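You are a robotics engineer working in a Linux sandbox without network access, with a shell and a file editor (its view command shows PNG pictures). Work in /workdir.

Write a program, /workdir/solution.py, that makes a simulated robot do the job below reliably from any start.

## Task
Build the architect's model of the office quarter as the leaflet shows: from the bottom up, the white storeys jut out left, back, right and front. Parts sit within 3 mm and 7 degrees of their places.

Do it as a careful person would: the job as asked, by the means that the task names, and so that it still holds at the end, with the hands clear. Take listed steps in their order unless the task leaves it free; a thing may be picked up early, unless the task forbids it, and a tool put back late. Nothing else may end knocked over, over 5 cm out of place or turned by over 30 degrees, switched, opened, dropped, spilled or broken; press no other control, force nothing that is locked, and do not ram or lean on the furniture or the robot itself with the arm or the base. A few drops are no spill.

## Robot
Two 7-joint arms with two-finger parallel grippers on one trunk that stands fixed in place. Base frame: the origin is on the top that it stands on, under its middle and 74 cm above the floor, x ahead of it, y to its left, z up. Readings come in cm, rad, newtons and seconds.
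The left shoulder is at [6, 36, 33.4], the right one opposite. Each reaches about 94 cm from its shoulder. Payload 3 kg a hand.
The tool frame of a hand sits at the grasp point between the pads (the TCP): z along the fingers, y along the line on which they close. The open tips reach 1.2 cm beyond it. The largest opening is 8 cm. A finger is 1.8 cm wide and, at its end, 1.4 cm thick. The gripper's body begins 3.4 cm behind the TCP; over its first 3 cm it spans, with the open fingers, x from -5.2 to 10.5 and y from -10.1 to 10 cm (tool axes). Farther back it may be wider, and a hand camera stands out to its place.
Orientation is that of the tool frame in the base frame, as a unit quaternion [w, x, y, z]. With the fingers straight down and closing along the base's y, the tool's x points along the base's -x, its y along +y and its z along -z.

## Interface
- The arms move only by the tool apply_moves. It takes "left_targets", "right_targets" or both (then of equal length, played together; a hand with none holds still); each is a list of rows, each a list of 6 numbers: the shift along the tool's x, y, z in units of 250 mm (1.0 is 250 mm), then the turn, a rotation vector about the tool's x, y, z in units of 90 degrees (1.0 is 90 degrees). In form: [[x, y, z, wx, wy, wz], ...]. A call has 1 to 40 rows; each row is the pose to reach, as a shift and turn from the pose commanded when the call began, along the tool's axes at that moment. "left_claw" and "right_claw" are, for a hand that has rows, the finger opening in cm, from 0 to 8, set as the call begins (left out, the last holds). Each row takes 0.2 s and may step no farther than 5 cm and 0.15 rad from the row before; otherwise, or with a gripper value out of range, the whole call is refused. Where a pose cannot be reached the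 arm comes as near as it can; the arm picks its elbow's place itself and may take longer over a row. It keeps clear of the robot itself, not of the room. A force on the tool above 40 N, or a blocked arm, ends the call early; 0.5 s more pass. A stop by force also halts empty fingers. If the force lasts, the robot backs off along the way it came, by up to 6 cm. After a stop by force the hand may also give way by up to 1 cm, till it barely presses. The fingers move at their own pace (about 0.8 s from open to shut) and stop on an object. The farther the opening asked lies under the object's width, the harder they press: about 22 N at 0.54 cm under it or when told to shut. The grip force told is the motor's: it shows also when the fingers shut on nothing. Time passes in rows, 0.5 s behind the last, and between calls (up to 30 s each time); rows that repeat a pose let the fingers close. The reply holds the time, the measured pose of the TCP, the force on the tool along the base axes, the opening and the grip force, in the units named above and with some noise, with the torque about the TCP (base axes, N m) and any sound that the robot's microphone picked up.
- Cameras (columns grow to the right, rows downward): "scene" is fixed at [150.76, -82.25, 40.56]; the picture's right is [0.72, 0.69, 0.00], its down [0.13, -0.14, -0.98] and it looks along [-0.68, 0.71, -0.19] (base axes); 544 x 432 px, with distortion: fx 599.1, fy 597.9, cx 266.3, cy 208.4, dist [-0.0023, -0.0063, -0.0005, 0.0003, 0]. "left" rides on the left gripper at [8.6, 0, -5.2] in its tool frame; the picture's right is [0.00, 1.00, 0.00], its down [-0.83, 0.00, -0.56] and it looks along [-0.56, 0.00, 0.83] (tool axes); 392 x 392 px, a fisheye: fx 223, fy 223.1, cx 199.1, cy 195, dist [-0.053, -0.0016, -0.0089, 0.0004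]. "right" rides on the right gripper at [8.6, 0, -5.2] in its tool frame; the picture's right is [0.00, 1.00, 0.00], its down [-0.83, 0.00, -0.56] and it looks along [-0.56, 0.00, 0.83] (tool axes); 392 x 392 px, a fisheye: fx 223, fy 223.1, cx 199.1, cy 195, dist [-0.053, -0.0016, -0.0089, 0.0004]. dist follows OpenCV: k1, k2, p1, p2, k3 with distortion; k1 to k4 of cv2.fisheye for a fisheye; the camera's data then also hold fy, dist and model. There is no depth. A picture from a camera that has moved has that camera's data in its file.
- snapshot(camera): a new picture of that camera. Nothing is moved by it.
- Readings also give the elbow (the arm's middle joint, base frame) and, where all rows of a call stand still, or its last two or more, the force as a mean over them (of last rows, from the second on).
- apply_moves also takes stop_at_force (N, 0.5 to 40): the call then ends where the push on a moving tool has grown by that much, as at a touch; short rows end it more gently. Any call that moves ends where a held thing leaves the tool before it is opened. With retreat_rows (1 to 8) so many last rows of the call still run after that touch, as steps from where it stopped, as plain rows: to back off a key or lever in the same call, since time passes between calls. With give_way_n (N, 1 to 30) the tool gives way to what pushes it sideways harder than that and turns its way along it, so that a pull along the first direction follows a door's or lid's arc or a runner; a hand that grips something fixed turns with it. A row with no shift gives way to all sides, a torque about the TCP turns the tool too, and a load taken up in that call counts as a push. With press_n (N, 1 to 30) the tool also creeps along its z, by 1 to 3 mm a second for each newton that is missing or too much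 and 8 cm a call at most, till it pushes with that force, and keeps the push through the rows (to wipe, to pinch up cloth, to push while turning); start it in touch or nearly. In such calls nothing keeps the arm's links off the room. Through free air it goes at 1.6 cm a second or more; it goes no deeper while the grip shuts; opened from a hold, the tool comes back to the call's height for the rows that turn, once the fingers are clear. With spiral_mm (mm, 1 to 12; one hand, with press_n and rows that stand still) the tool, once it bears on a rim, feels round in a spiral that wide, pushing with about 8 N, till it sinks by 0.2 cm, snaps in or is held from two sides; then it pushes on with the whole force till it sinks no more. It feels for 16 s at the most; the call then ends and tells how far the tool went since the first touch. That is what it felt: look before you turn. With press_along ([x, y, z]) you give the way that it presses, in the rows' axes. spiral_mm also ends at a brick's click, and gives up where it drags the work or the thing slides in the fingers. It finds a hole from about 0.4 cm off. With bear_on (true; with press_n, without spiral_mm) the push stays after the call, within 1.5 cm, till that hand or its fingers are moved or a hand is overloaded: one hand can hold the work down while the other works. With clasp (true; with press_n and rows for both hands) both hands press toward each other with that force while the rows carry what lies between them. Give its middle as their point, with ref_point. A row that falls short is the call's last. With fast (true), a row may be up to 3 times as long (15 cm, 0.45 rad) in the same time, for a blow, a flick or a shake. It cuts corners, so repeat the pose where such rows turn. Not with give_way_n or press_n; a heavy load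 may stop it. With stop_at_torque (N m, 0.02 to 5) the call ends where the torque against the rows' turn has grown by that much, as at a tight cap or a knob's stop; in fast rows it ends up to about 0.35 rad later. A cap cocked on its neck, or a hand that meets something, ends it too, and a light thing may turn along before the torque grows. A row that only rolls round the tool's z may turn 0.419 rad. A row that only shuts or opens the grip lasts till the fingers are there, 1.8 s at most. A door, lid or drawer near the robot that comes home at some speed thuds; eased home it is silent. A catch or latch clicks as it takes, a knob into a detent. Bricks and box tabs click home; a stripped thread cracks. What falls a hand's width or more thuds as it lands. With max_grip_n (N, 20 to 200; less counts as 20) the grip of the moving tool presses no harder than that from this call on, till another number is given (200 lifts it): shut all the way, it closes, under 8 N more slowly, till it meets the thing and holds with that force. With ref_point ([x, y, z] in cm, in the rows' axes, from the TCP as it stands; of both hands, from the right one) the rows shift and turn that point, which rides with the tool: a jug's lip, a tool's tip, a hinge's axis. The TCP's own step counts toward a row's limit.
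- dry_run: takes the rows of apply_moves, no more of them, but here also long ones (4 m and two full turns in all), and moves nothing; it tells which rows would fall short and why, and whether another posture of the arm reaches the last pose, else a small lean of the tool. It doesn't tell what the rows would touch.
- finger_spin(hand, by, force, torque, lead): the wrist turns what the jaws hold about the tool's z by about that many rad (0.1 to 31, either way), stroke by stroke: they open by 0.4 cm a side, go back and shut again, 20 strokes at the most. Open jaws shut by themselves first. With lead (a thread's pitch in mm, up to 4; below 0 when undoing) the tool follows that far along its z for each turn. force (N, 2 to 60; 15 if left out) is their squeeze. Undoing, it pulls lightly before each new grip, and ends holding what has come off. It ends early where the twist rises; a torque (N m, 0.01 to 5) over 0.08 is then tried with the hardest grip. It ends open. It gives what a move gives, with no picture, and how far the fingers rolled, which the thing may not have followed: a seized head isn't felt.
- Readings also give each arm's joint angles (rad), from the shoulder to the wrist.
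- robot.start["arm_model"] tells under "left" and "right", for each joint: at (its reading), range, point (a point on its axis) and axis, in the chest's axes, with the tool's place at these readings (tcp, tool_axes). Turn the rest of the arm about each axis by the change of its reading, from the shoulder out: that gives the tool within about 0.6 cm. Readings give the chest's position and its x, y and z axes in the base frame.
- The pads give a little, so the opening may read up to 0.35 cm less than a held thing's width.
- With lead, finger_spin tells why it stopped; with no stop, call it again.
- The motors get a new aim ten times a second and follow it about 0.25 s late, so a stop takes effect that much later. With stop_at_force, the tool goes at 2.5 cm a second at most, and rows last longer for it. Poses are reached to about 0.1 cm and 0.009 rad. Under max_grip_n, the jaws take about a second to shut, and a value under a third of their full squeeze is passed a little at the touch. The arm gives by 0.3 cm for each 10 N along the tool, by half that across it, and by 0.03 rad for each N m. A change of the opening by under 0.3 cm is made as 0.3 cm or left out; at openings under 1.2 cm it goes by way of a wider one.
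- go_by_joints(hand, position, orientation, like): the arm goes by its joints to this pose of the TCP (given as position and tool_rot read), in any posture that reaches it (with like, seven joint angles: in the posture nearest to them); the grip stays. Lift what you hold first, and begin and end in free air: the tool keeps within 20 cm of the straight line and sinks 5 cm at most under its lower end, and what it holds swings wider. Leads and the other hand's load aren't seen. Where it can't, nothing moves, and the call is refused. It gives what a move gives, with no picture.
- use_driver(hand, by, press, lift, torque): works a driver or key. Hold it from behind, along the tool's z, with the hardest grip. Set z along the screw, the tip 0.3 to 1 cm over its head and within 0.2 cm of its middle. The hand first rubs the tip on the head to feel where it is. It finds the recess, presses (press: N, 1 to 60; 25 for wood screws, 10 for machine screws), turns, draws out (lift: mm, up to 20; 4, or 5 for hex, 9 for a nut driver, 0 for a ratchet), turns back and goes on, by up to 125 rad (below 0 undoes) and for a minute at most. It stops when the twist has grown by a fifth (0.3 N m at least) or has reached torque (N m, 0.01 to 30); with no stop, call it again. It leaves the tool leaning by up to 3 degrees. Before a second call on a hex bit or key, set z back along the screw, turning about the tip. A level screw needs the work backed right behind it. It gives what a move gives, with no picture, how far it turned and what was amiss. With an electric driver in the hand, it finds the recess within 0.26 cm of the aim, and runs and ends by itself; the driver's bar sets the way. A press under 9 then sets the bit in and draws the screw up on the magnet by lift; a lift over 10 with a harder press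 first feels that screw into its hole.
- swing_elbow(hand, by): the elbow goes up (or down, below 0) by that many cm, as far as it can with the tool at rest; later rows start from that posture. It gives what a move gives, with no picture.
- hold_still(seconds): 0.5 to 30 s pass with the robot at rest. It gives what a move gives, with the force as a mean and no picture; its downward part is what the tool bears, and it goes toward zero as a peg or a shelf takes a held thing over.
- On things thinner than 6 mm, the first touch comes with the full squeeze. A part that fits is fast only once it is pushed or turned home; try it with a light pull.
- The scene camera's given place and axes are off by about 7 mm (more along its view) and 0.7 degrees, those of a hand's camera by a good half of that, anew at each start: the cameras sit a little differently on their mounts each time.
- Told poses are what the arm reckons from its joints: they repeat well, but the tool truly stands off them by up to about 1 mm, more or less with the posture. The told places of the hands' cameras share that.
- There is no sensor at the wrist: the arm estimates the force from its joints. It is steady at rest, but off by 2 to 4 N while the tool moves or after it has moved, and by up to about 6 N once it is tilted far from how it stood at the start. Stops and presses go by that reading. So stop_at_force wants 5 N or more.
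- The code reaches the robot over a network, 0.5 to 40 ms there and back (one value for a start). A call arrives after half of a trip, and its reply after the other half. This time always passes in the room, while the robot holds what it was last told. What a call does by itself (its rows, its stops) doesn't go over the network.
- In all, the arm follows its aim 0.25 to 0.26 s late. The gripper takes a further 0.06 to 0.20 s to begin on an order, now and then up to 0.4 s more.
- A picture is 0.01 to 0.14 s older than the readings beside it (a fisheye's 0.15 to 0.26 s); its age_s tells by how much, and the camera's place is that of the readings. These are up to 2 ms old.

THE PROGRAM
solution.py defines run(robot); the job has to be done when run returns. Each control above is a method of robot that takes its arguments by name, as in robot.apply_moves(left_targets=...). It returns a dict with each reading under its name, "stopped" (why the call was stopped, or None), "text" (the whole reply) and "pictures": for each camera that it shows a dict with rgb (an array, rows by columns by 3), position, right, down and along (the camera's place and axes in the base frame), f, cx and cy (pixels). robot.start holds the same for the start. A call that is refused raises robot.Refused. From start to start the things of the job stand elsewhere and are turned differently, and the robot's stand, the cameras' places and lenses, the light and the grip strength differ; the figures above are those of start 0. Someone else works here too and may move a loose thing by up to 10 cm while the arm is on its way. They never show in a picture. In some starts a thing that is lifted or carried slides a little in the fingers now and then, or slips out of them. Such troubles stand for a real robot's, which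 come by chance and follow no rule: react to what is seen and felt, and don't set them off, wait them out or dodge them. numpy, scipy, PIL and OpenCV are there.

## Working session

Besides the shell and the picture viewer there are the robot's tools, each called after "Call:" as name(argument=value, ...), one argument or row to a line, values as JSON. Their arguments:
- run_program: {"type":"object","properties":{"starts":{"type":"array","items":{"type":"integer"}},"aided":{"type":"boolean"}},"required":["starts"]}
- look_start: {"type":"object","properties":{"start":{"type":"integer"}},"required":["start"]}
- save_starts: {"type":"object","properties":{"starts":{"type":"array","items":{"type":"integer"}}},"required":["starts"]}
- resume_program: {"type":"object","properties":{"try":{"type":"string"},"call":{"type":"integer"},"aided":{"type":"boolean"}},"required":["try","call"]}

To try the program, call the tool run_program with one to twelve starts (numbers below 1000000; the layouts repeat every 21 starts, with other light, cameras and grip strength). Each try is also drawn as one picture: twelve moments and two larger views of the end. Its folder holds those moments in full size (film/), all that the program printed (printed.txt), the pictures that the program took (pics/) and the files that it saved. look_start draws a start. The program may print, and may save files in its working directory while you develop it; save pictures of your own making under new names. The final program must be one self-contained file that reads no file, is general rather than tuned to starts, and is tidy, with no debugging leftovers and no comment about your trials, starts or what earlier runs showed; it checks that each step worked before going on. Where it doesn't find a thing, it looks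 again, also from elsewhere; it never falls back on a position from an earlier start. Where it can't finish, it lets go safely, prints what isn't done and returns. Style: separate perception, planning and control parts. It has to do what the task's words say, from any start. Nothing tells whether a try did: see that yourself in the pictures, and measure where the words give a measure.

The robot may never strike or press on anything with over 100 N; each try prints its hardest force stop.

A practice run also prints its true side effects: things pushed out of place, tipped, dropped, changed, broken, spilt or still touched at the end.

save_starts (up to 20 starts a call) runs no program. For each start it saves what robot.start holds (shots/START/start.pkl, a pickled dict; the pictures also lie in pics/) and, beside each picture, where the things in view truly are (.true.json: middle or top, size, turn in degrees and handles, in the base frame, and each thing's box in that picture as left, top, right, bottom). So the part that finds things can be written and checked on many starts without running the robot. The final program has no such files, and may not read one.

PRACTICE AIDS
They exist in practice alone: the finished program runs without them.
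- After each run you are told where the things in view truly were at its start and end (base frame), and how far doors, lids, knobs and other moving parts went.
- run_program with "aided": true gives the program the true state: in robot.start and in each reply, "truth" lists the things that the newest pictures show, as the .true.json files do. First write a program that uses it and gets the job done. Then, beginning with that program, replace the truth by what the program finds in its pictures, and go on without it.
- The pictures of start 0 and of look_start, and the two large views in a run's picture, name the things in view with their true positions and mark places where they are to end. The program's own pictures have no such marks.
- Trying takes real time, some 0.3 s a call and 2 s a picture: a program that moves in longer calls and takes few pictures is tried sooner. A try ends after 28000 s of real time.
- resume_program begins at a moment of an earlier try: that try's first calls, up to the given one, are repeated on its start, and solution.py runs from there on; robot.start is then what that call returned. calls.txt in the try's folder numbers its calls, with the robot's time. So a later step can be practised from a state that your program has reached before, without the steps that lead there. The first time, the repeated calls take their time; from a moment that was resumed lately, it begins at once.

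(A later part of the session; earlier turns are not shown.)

```bash
cd /workdir; ls; ls dev; wc -l src/* solution.py; ls runs | tail -30
```

```text
dev
layouts.txt
pics
runs
shots
solution.py
src
start0
base.py
build.sh
core.py
data.py
debug.py
edit.py
exp1.py
fake.py
ff.sh
fin.py
found_008_start0.pkl
found_008_start10.pkl
found_008_start15.pkl
found_008_start16.pkl
found_008_start7.pkl
found_008_start8.pkl
found_009_start0.pkl
found_009_start1.pkl
found_009_start10.pkl
lr.py
seats.py
seg.sh
sum.sh
sv.py
t_board.py
t_cal.py
t_drift.py
t_find.py
t_held.py
t_lane.py
t_lay.py
t_m.py
t_mark.py
t_or.py
t_parts.py
t_pl.py
t_plan.py
t_roof.py
t_s10.py
t_show.py
t_state.py
t_survey.py
t_tree.py
t_x.py
touch.py
tower.py
tr.sh
vis.py
why.py
   192 src/1_geometry.py
   395 src/2_kit.py
   831 src/3_perception.py
   623 src/4_planning.py
   151 src/5_control.py
   601 src/6_job.py
  2899 solution.py
  5692 total
012_start3
012_start5
012_start9
013_start13
014_start13
015_start21
015_start25
015_start27
015_start28
015_start29
015_start30
015_start31
015_start35
015_start36
015_start37
015_start38
015_start39
016_start37
017_start42
017_start45
017_start46
017_start49
017_start50
017_start51
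017_start52
017_start53
017_start56
017_start57
017_start58
017_start60
```

```bash
cd /workdir; cat src/6_job.py
```

```text
# ======================================================================================
# The job
# ======================================================================================

WORK_MIDDLE = (52.0, 10.0)
OVERVIEW_HEIGHT = 42.0
PLACE_TOLERANCE, CROWN_TOLERANCE, TURN_TOLERANCE = 0.3, 0.21, 7.0
TRIES_PER_STEP, SEARCHES_PER_STEP = 12, 3
SEAT_OFFSETS = [(0, 0)] * 4 + [(radius * np.cos(angle), radius * np.sin(angle))
                               for radius, count in ((0.2, 6), (0.4, 8)) for angle in np.arange(count) * 2 * np.pi / count]


class Scout:
    """Takes the hands about and keeps the picture of the world up to date."""

    def __init__(self, robot):
        self.driver, self.world = Driver(robot), World()
        self.arms = self.driver.arms
        self.planner = Planner(self.world, self.arms)

    def go(self, arm, goal, opening=None, alone=True):
        """Takes a hand to a tool pose; if it works alone, the other arm is parked first."""
        if alone:
            self.park(self.planner.other(arm))
        widest = None if opening is None else max(opening, arm.opening)
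        tools = None if arm.sag > 0.8 and not arm.load else self.planner.route(arm, goal, widest)
        if tools is None:
            self.park(arm)
            tools = self.planner.route(arm, goal, widest)
        if tools is None:
            raise NoWay(f"the {arm.side} hand has no clear way")
        self.driver.travel(arm, tools, opening)

    def park(self, arm):
        if not arm.is_parked:
            tools = self.planner.route(arm, arm.parking)
            if tools is None:
                self.unwind(arm)
                tools = self.planner.route(arm, arm.parking)
            if tools is None:
                raise NoWay(f"the {arm.side} hand has no clear way back")
            self.driver.travel(arm, tools)
        if arm.sag > 0.3:
            self.driver.raise_elbow(arm)

    def unwind(self, arm):
        """Rises into free air and takes up the usual posture there."""
        tools = self.planner.way_up(arm)
        if tools is not None:
            self.driver.travel(arm, tools)
            self.driver.raise_elbow(arm)

    def look(self, target, offset, arms=None, yaw=None):
        """A list with a view of a target from an offset, or from higher up; empty if no arm gets there."""
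        arms = arms or [arm for arm in self.arms if arm.load is None]
        for rise in (0, 4, 9, 15):
            for arm, tool in self.planner.viewpoints(arms, target + offset + rise * EZ, target, yaw)[:2]:
                with contextlib.suppress(NoWay):
                    self.go(arm, tool, 8.0)
                    return [self.driver.picture(arm)]
        return []

    def look_around(self, target, distance, height, count=4, start=45):
        return [view for rotation in yaws(360 / count, start, start + 359)
                for view in self.look(target, rotation @ (distance, 0, height))]

    def find_layout(self):
        for arm in self.arms:
            self.driver.travel(arm, leg(arm.tool, raised(arm.tool, max(0, arm.parking[2, 3] + 2 - arm.tool[2, 3]))), 8.0)
        for shift in ((0, 0), (-8, 0), (0, -14), (0, 14)):
            middle = np.add(WORK_MIDDLE, shift)
            views = [view for arm in self.arms
                     for view in self.look(np.array([middle[0] + 5, middle[1] + 10 * arm.outward, 0]), (-9, 0, OVERVIEW_HEIGHT), [arm], 0)]
            if views and self.world.find_layout(views, middle):
                return views
        raise Trouble("the plinth, the board and the leaflet were not found")

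    def survey_views(self, arm, shift=0.0):
        """Pictures of the arm's side of the board, from close above."""
        spots = transform(self.world.board.frame, [(x + shift, y) + (BOARD_TOP,) for row, x in enumerate((-32, -16, 0, 16, 32))
                                                   for y in (11, -3, -16)[::(-1) ** row]])
        ours = [spot for spot in spots if (spot[1] > self.world.board.centre[1] - 8) == (arm.outward > 0)]
        ours.sort(key=lambda spot: round(arm.outward * (spot[1] - self.world.board.centre[1]) / 16))
        return [view for spot in ours for view in self.look(spot, (-4.5, 0, 22), [arm], 0)]

    def board_space(self, top=5.0):
        return transform(self.world.board.frame, block_of_points((0, 0), (48, 26), top))

    def survey(self):
        """Finds the layout, learns how the cameras sit and finds the parts."""
        overviews, close, views = self.find_layout(), [], []
        for arm in self.arms[::-1]:
            for yaw in (80, 0, -90, -170):
                yaw *= arm.outward
                close += self.look(self.world.plinth.centre, turn(EZ, yaw) @ (-8, 0, 22), [arm], yaw)
            views += self.survey_views(arm)
        self.world.calibrate(overviews + close)
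        self.world.track_layout(overviews + views)
        self.search(views + close, self.board_space())

    def missing(self):
        return self.world.missing([arm.load.thing for arm in self.arms if arm.load])

    def search(self, views, points):
        """Looks for the missing parts at the points; where a find is not beyond doubt, it looks again from near by."""
        world, search = self.world, Search(self.world, views, points)
        for shape, count in self.missing().items():
            found = search.find(shape, count)
            sure = [result for result in found if beyond_doubt(shape, result)][:count]
            world.loose += [Thing(shape, result.frame, result.score) for result in sure]
            self.look_closer(shape, [result.frame for result in found if not beyond_doubt(shape, result)], count - len(sure))

    def look_closer(self, shape, frames, count):
        """Looks from near by at some poses where a part may be, and takes in the best finds, up to a count."""
        world, unlikely = self.world, []
        for frame in frames[:count + 3]:
            centre = transform(frame, shape.anchor)
            if count == 0 or world.leaflet.body.distances(centre[None])[0] < 1.0:
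                continue
            views, solids = self.look_around(centre, 10, 13, 3), world.solids()
            best = world.credit(shape, best_of([settle(shape, frame, views, solids), examine(shape, centre, views, solids)]))
            if best.score > LIKELY:
                world.loose.append(Thing(shape, best.frame, best.score))
                count -= 1
            elif best.score > DOUBTFUL:
                unlikely.append(best)
        for result in sorted(unlikely, key=lambda result: -result.score):
            if count and plausibility(shape, result.frame, world.solids()) > 0.5:
                world.loose.append(Thing(shape, result.frame, result.score))
                count -= 1

    def look_again(self, spot):
        """Brings up to date what is known about the surroundings of a spot."""
        target = np.array([*spot[:2], BOARD_TOP])
        self.review(self.look_around(target, 9, 21), block_of_points(target, 16, 6))

    def look_everywhere(self, attempt):
        views = [view for arm in self.arms for view in self.survey_views(arm, (7, -7, 0)[attempt % 3])]
        self.review(views, self.board_space(5.0 + 5 * (attempt > 0)))

    def review(self, views, points):
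        world = self.world
        over_plinth = [view for view in views if np.linalg.norm((view.eye - world.plinth.centre)[:2]) < 20]
        if over_plinth and not world.track_plinth(over_plinth):
            self.refind_plinth()
        world.track_loose(views)
        self.search(views, points)
        if over_plinth and self.missing():
            self.search_plinth(views, points)

    def search_plinth(self, views, points):
        """Looks for missing parts on the plinth, where they stand out less, and at the next seats."""
        world = self.world
        points = points[world.plinth.body.distances(points * (1, 1, 0), 2.0) < 2.0]
        if len(points):
            self.search(views, points)
        for shape in self.missing():
            seats = [world.aim(index) for index in world.open_steps() if STEPS[index].shape is shape and index not in world.seated]
            self.look_closer(shape, seats[:1], 1)

    def refind_plinth(self):
        if not self.world.find_plinth(self.look_around(self.world.plinth.centre, 10, 34, 3)):
            raise Trouble("the plinth is not where it was")


class Handler(Scout):
    """Picks parts up, passes them from hand to hand and sets them down."""

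    @contextlib.contextmanager
    def trying(self, stance):
        """Makes the planner shy of a stance in which something goes wrong."""
        try:
            yield
        except Trouble as trouble:
            if not isinstance(trouble, Moved):
                self.planner.note_failure(stance)
            raise

    def withdraw(self, arm):
        self.driver.travel(arm, leg(arm.commanded, backed(arm.commanded, STAND_OFF), stride=2.0))

    def take(self, thing, stance, check):
        """Brings a hand from its stand-off to a part and closes it. The check refits the part in pictures on the way."""
        arm, grasp, name, views = stance.arm, stance.grasp, thing.shape.name, []
        for distance in (3.0, 0.0) if thing.shape.is_peg else (0.0,):
            views.append(self.driver.picture(arm))
            check(thing, stance, views)
            goal = thing.frame @ grasp.hold
            self.driver.glide(arm, backed(goal, (goal[:3, 3] - arm.tool[:3, 3]) @ goal[:3, 2]))
            self.driver.feel(arm, backed(goal, distance), 0.5)
            if np.linalg.norm(backed(goal, distance)[:3, 3] - arm.tool[:3, 3]) > 0.3:
                self.withdraw(arm)
                raise Missed(f"the hand met something on its way to the {name}", thing.centre)
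        offset = transform(inverse(goal), arm.tool[:3, 3]) * (1, 0, 1)
        if not self.driver.close_on(arm, grasp.width):
            self.driver.release(arm, stance.opening)
            self.withdraw(arm)
            raise Missed(f"the fingers did not close on the {name}", thing.centre)
        grasp = Grasp(thing.shape, grasp.hold @ pose(offset), grasp.width)
        return Load(thing, grasp, grasp)

    def check_room(self, obstacles, thing, stance):
        tool = thing.frame @ stance.grasp.hold
        if min(obstacles.gap(hand_body(stance.opening), backed(tool, distance)) for distance in (0, 1, 2, 4)) < -0.3:
            raise Trouble(f"there is no room for the hand at the {thing.shape.name}")

    def check_lying(self, thing, stance, views):
        gone = self.world.track_loose(views, thing)
        if gone:
            raise Moved(f"the {gone[0].shape.name} is not where it was", gone[0].centre)
        marked = turned_by_marks(thing.shape, thing.frame, views, self.world.solids(thing))
        if not np.allclose(marked, thing.frame):
            thing.move_to(marked)
            raise Moved(f"the {thing.shape.name} lies the other way round")
        self.check_room(self.planner.obstacles([thing]), thing, stance)

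    def check_offered(self, thing, stance, views):
        giver = self.planner.other(stance.arm)
        hand = giver.load.grasp.hand.placed(giver.tool)
        result = fit(thing.shape, thing.frame, views, hand.solids, belief(0.15, 2), expected=giver.load_frame)
        if result.score > DOUBTFUL:
            thing.move_to(result.frame)
        self.check_room(hand, thing, stance)

    def pick(self, thing, stance):
        arm = stance.arm
        thing.move_to(stance.frame)
        self.go(arm, backed(stance.frame @ stance.grasp.hold, STAND_OFF), stance.opening)
        try:
            arm.load = self.take(thing, stance, self.check_lying)
        except Missed:
            self.world.forget(thing)
            raise
        self.world.loose.remove(thing)
        self.driver.travel(arm, leg(arm.commanded, raised(arm.commanded, 3.5), stride=1.2))

    def measure_load(self, arm, view, height_known=False):
        """Refits how the load sits in the fingers."""
        as_taken = arm.tool @ inverse(arm.load.first_grasp.hold)
        result = measure_held(arm.load.thing.shape, arm.load_frame, view, self.world.solids(), as_taken, height_known)
        arm.hold_at(result.frame if result.score > DOUBTFUL / 2 else arm.load_frame)

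    def hand_over(self, give, take):
        giver, taker, thing = give.arm, take.arm, give.arm.load.thing
        self.go(giver, give.frame @ giver.load.grasp.hold)
        self.measure_load(giver, self.driver.picture(giver))
        giver.hold_at(thing.frame @ inverse(give.frame) @ take.frame)
        giver.load = giver.load._replace(first_grasp=giver.load.grasp)
        self.go(taker, backed(thing.frame @ take.grasp.hold, STAND_OFF), take.opening, alone=False)
        taker.load = self.take(thing, take, self.check_offered)
        self.driver.release(giver, give.opening)
        self.withdraw(giver)

    def leave_loose(self, arm, opening):
        thing = arm.load.thing
        thing.move_to(arm.load_frame)
        thing.moves += 1
        self.driver.relieve(arm)
        self.driver.release(arm, opening)
        self.world.loose.append(thing)
        self.withdraw(arm)

    def put_down(self, stance):
        """Leaves the load at a free spot."""
        arm, thing = stance.arm, stance.arm.load.thing
        self.go(arm, raised(stance.frame, 3) @ arm.load.grasp.hold)
        self.measure_load(arm, self.driver.picture(arm))
        self.driver.glide(arm, raised(stance.frame, 2.5) @ arm.load.grasp.hold)
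        self.driver.feel(arm, raised(stance.frame, -0.3) @ arm.load.grasp.hold, 0.3)
        self.leave_loose(arm, stance.opening)
        if self.world.track_loose([self.driver.picture(arm)], thing):
            raise Moved(f"the {thing.shape.name} did not stay where it was put", thing.centre)

    def empty_hands(self):
        """Sets down whatever a hand holds; where no free spot can be reached, it is lowered where it is."""
        for arm in self.arms:
            if arm.load:
                thing = arm.load.thing
                plan = self.planner.plan_set_down(thing, arm.holding) or self.planner.plan_set_down(thing, arm.holding, least=-0.6)
                if plan:
                    with self.trying(plan.drop):
                        self.put_down(plan.drop)
                    continue
                self.driver.feel(arm, raised(arm.tool, -arm.load_frame[2, 3]), 0.5)
                self.leave_loose(arm, arm.opening + 1.0)
                raise Trouble(f"the {thing.shape.name} had to be left where it was", thing.centre)

    def recover(self, trouble):
        """Empties the hands and looks where things went wrong."""
        spots = [trouble.spot]
        for _ in range(4):
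            try:
                self.empty_hands()
                while spots:
                    spot = spots.pop()
                    if spot is not None:
                        self.look_again(spot)
                return
            except Trouble as further:
                print(f"While recovering: {further}.")
                spots.append(further.spot)


class Builder(Handler):
    """Builds the model step by step, checking each."""

    def __init__(self, robot):
        super().__init__(robot)
        self.tries, self.searches = Counter(), Counter()

    def sight_seat(self, arm, index, height_known):
        """Measures the load, the plinth and the carrier in one picture. False if the plinth has been moved."""
        world, view = self.world, self.driver.picture(arm)
        self.measure_load(arm, view, height_known)
        hiding = arm.load.thing.body.solids
        if not world.track_plinth([view], hiding):
            self.park(arm)
            self.refind_plinth()
            return False
        if STEPS[index].carrier is not None:
            carrier = world.seated[STEPS[index].carrier]
            result = world.track(carrier, [view], hiding, 0.1)
            if result.score <= DOUBTFUL:
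                result = best_of([result, world.track(carrier, [view], hiding)])
            if result.score > DOUBTFUL:
                carrier.move_to(result.frame)
            elif result.score < DOUBTFUL / 2 and result.seen > 25:
                raise Trouble(f"the {carrier.shape.name} is not seen at its place", carrier.centre)
        return True

    def lower(self, arm, index, goal, feeling_round):
        """Lowers the load to a touch, and presses it on where it may slide home. Returns how high it stays."""
        step = STEPS[index]

        def height():
            return arm.load_frame[2, 3] - self.world.aim(index)[2, 3]

        self.driver.feel(arm, goal, 0.15)
        if step.shape.is_peg and -0.22 < height() - step.depth < 0.8:
            arm.hold_at(raised(arm.load_frame, step.depth - height()))
        if feeling_round and height() > 0.4 * step.depth:
            self.driver.feel_round(arm, TOUCH_FORCE)
        if step.shape is not SPIRE and 0.15 < height() < step.depth - 0.3 * step.shape.is_peg:
            self.driver.feel(arm, raised(arm.tool, -height() - 0.7), 0.1, PRESS_FORCE)
        if step.shape.is_peg and 0 < height() < 0.45 * step.depth:
            arm.hold_at(raised(arm.load_frame, -height()))
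        return height()

    def off_aim(self, arm, index):
        """The shift from the load's anchor to where that belongs."""
        anchor = STEPS[index].shape.anchor
        return transform(self.world.aim(index), anchor) - transform(arm.load_frame, anchor)

    def sight_tree(self, arm):
        """A picture of a held tree in its hole, in which the plinth has been refitted."""
        view = self.driver.picture(arm)
        self.world.track_plinth([view], TREE.body.placed(arm.load_frame).solids)
        return view

    def measure_crown(self, arm, index, view):
        """Refits a held tree that is known to stand on the bottom of its hole."""
        arm.hold_at(raised(arm.load_frame, self.off_aim(arm, index)[2]))
        self.measure_load(arm, view, height_known=True)

    def is_home(self, arm, index):
        """Whether a load that went down all the way is on its seat, and did not just slide in the fingers.

        For a tree a picture has to bear that out, if it shows the trunk.
        """
        if STEPS[index].shape is not TREE:
            off = self.off_aim(arm, index)
            return np.linalg.norm(off[:2]) < 0.6 and off[2] < 0.5
        view = self.sight_tree(arm)
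        trunk = self.world.aim(index)[:3, 3] + np.outer(TREE_DEPTH + np.array([0.3, 0.6, 0.9]), EZ)
        if view.sees(trunk, self.world.solids()).sum() >= 2:
            self.measure_load(arm, view)
            if np.linalg.norm(self.off_aim(arm, index)) > 0.48 or degrees_between(arm.load_frame[:3, 2], EZ) > 16:
                return False
        self.measure_crown(arm, index, view)
        return True

    def set_upright(self, arm, index):
        """Turns the held tree about its hole till it stands straight, and lets it settle between the loosened fingers."""
        for _ in range(2):
            if 0.04 < np.linalg.norm(self.off_aim(arm, index)[:2]) < 0.7:
                self.driver.glide(arm, self.world.righting(index, arm.load_frame) @ arm.tool, 0.2)
        self.driver.release(arm, arm.load.grasp.width + 0.25)

    def leave_seated(self, arm, index, opening):
        """Lets go without any push on the part, and checks that it sits right."""
        world, thing, aim = self.world, arm.load.thing, self.world.aim(index)
        frame = aim if thing.shape.is_peg else raised(arm.load_frame, aim[2, 3] - arm.load_frame[2, 3])
        self.driver.relieve(arm, 0.12 * thing.shape.is_peg)
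        if thing.shape is TREE:
            self.set_upright(arm, index)
        self.driver.release(arm, opening)
        thing.move_to(frame)
        world.seated[index] = thing
        self.withdraw(arm)
        view = self.driver.picture(arm)
        if not (world.track_plinth([view]) and self.refit(index, [view]) and self.in_place(index, thing.frame, 0.75)):
            self.inspect(index)

    def check_seated(self, thing, stance, views):
        self.world.track_plinth(views[-1:])
        result = self.world.track(thing, views)
        if result.score <= DOUBTFUL:
            raise Missed(f"the {thing.shape.name} is not seen at its place", thing.centre)
        thing.move_to(result.frame)
        self.check_room(self.planner.obstacles([thing]), thing, stance)

    def straighten(self, index):
        """Takes a tree that leans in its hole by the crown and sets it upright, without pulling it out."""
        world, stance = self.world, self.planner.plan_straightening(index)
        if stance is None:
            self.tries[index] = TRIES_PER_STEP
            raise Trouble("no hand gets at the leaning tree")
        arm, thing = stance.arm, world.seated[index]
        with self.trying(stance):
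            thing.move_to(stance.frame)
            self.go(arm, backed(stance.frame @ stance.grasp.hold, STAND_OFF), stance.opening)
            arm.load = self.take(thing, stance, self.check_seated)
            world.unseat(index)
            self.measure_crown(arm, index, self.sight_tree(arm))
            self.leave_seated(arm, index, stance.opening)

    def seat(self, index, stance):
        """Lowers the load onto its stud or into its hole and lets go, unless that has to be planned anew."""
        arm, step, world = stance.arm, STEPS[index], self.world
        variant, on_rim = inverse(world.aim(index)) @ stance.frame, False
        spirals = {TREE: (1, 2), SPIRE: ()}.get(step.shape, (2, 3))

        def tool_at(height, offset=(0, 0)):
            return shifted(world.aim(index), (*offset, height)) @ variant @ arm.load.grasp.hold

        self.go(arm, tool_at(step.depth + HOVER))
        for attempt, offset in enumerate(SEAT_OFFSETS[:None if step.shape.is_peg else 10]):
            if (attempt < 4 or step.shape.is_peg) and not self.sight_seat(arm, index, on_rim):
                return
            obstacles = self.planner.obstacles()
            openings = (approach(obstacles, tool_at(0), stance.grasp.width, least)[1] for least in (-0.05, -0.3))
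            opening = next(filter(None, openings), None)
            if opening is None:
                return
            self.driver.glide(arm, tool_at(max(step.depth + 0.3, arm.load_frame[2, 3] - world.aim(index)[2, 3] - 0.4), offset), 0.4)
            height = self.lower(arm, index, tool_at(-0.3, offset), attempt in spirals)
            if height < 0.25 and self.is_home(arm, index):
                self.leave_seated(arm, index, opening)
                return
            on_rim = step.shape.is_peg and abs(height - step.depth) < 0.05
            self.driver.relieve(arm, max(step.depth - height, 0) + 0.5)
            if height > step.depth + 0.5 and attempt > 0:
                break
        raise Trouble(f"the {step.name} would not go home", world.aim(index)[:3, 3])

    def refit(self, index, views):
        """Refits a seated part in the views. Tells whether they show it."""
        thing = self.world.seated[index]
        result = self.world.track(thing, views)
        if result.score > DOUBTFUL:
            thing.move_to(result.frame)
        return result.score > DOUBTFUL

    def in_place(self, index, frame, margin):
        """Whether a pose is at a step's place, within a share of the tolerance."""
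        distance, angle = self.world.misfit(index, frame)
        tolerance = CROWN_TOLERANCE if STEPS[index].shape is TREE else PLACE_TOLERANCE
        return distance < margin * tolerance and angle < margin * TURN_TOLERANCE

    def inspect(self, index):
        """Looks at the top part of a stack from several sides. If it is amiss, it counts as leaning or as loose again."""
        world, thing = self.world, self.world.seated[index]
        views = self.look_around(thing.centre, 12, 11, 3)
        if not world.track_plinth(views):
            self.refind_plinth()
        world.leaning.discard(index)
        seen = self.refit(index, views)
        if len(views) < 2 or seen and self.in_place(index, thing.frame, 0.9):
            return
        if seen and thing.shape is TREE and self.in_place(index, thing.frame, 3):
            print(f"{STEPS[index].name}: it leans in its hole.")
            world.leaning.add(index)
            return
        solids = world.solids(thing)
        right = fit(thing.shape, world.place(index), views, solids, belief(0.08, 1.5))
        other = examine(thing.shape, transform(thing.frame, thing.shape.anchor), views, solids)
        if self.in_place(index, right.frame, 1) and right.score > max(DOUBTFUL / 2, 0.9 * other.score if other else 0):
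            thing.move_to(right.frame)
            return
        print(f"{STEPS[index].name}: it does not sit right.")
        world.loose.append(world.unseat(index))
        if other and other.score > DOUBTFUL:
            thing.move_to(other.frame)
        if STEPS[index].carrier is not None:
            self.inspect(STEPS[index].carrier)
        if not other or other.score <= DOUBTFUL:
            self.look_again(thing.centre)

    def carry_out(self, index, plan):
        with self.trying(plan.pick):
            self.pick(plan.thing, plan.pick)
        if not plan.seats:
            with self.trying(plan.drop):
                self.put_down(plan.drop)
            return
        for _ in range(4):
            with contextlib.suppress(NoWay), self.trying(plan.drop):
                if plan.meeting:
                    self.hand_over(*plan.meeting)
                self.seat(index, plan.drop)
            if not any(arm.load for arm in self.arms):
                return
            holder = next(arm for arm in self.arms if arm.load)
            plan = self.planner.plan_seating(index, [plan.thing], held=holder.holding)
            if plan is None:
                break
        raise Trouble(f"the {STEPS[index].name} cannot be seated as it is held")

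    def look_for(self, shape, attempt):
        """Looks anew at the known parts of a kind and, failing those, over the whole table."""
        known = [thing for thing in self.world.loose if thing.shape is shape]
        for thing in known:
            self.world.loose.remove(thing)
            self.look_again(thing.centre)
        if attempt or not known:
            self.look_everywhere(attempt)

    def check_model(self):
        """Looks at the whole model from all sides, and more closely at each stack whose top seems amiss."""
        world = self.world
        views = self.look_around(world.plinth.centre + 5 * EZ, 19, 20)
        if not world.track_plinth(views):
            self.refind_plinth()
        for index in world.stack_tops():
            thing = world.seated[index]
            seen = self.refit(index, best_views(views, thing.centre + EZ, [], 4) or views)
            if index in world.leaning or not (seen and self.in_place(index, thing.frame, 0.9)):
                self.inspect(index)

    def next_step(self):
        """The first step that is not done, has its carrier and has not been given up; else None."""
        return next((index for index in self.world.open_steps()
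                     if self.tries[index] < TRIES_PER_STEP and self.searches[index] <= SEARCHES_PER_STEP), None)

    def try_step(self, index):
        self.tries[index] += 1
        if index in self.world.leaning:
            self.straighten(index)
            return
        plan = self.planner.plan_step(index)
        if plan:
            self.carry_out(index, plan)
            return
        self.searches[index] += 1
        if self.searches[index] <= SEARCHES_PER_STEP:
            self.look_for(STEPS[index].shape, self.searches[index] - 1)

    def clear_surroundings(self):
        """Moves the parts away that could not be taken once the model stands next to them."""
        for thing in list(self.world.loose):
            try:
                plan = thing in self.world.loose and self.planner.plan_rescue(thing)
                if plan:
                    self.carry_out(None, plan)
            except Trouble as trouble:
                print(f"Moving the {thing.shape.name}: {trouble}.")
                self.recover(trouble)

    def build(self):
        """Does the steps in their order. The model is checked after trouble near it, and at the end."""
        self.survey()
        self.clear_surroundings()
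        checked, shaken = False, False
        while (index := self.next_step()) is not None or not checked:
            checked, shaken = shaken or index is None, False
            try:
                if checked:
                    self.check_model()
                else:
                    self.try_step(index)
            except Trouble as trouble:
                print(f"{'Checking' if checked else STEPS[index].name}: {trouble}.")
                self.recover(trouble)
                shaken = not checked and trouble.spot is not None and self.world.near_model(trouble.spot)

    def finish(self):
        """Leaves the hands empty and clear of the model."""
        self.recover(Trouble("the job ends"))
        for arm in self.arms:
            self.park(arm)


def run(robot):
    builder = Builder(robot)
    for phase in (builder.build, builder.finish):
        try:
            phase()
        except Trouble as trouble:
            print(f"Stopped: {trouble}.")
    undone = [STEPS[index].name for index in builder.world.undone()]
    print("Not done: " + ", ".join(undone) + "." if undone else "The model is built.")
```

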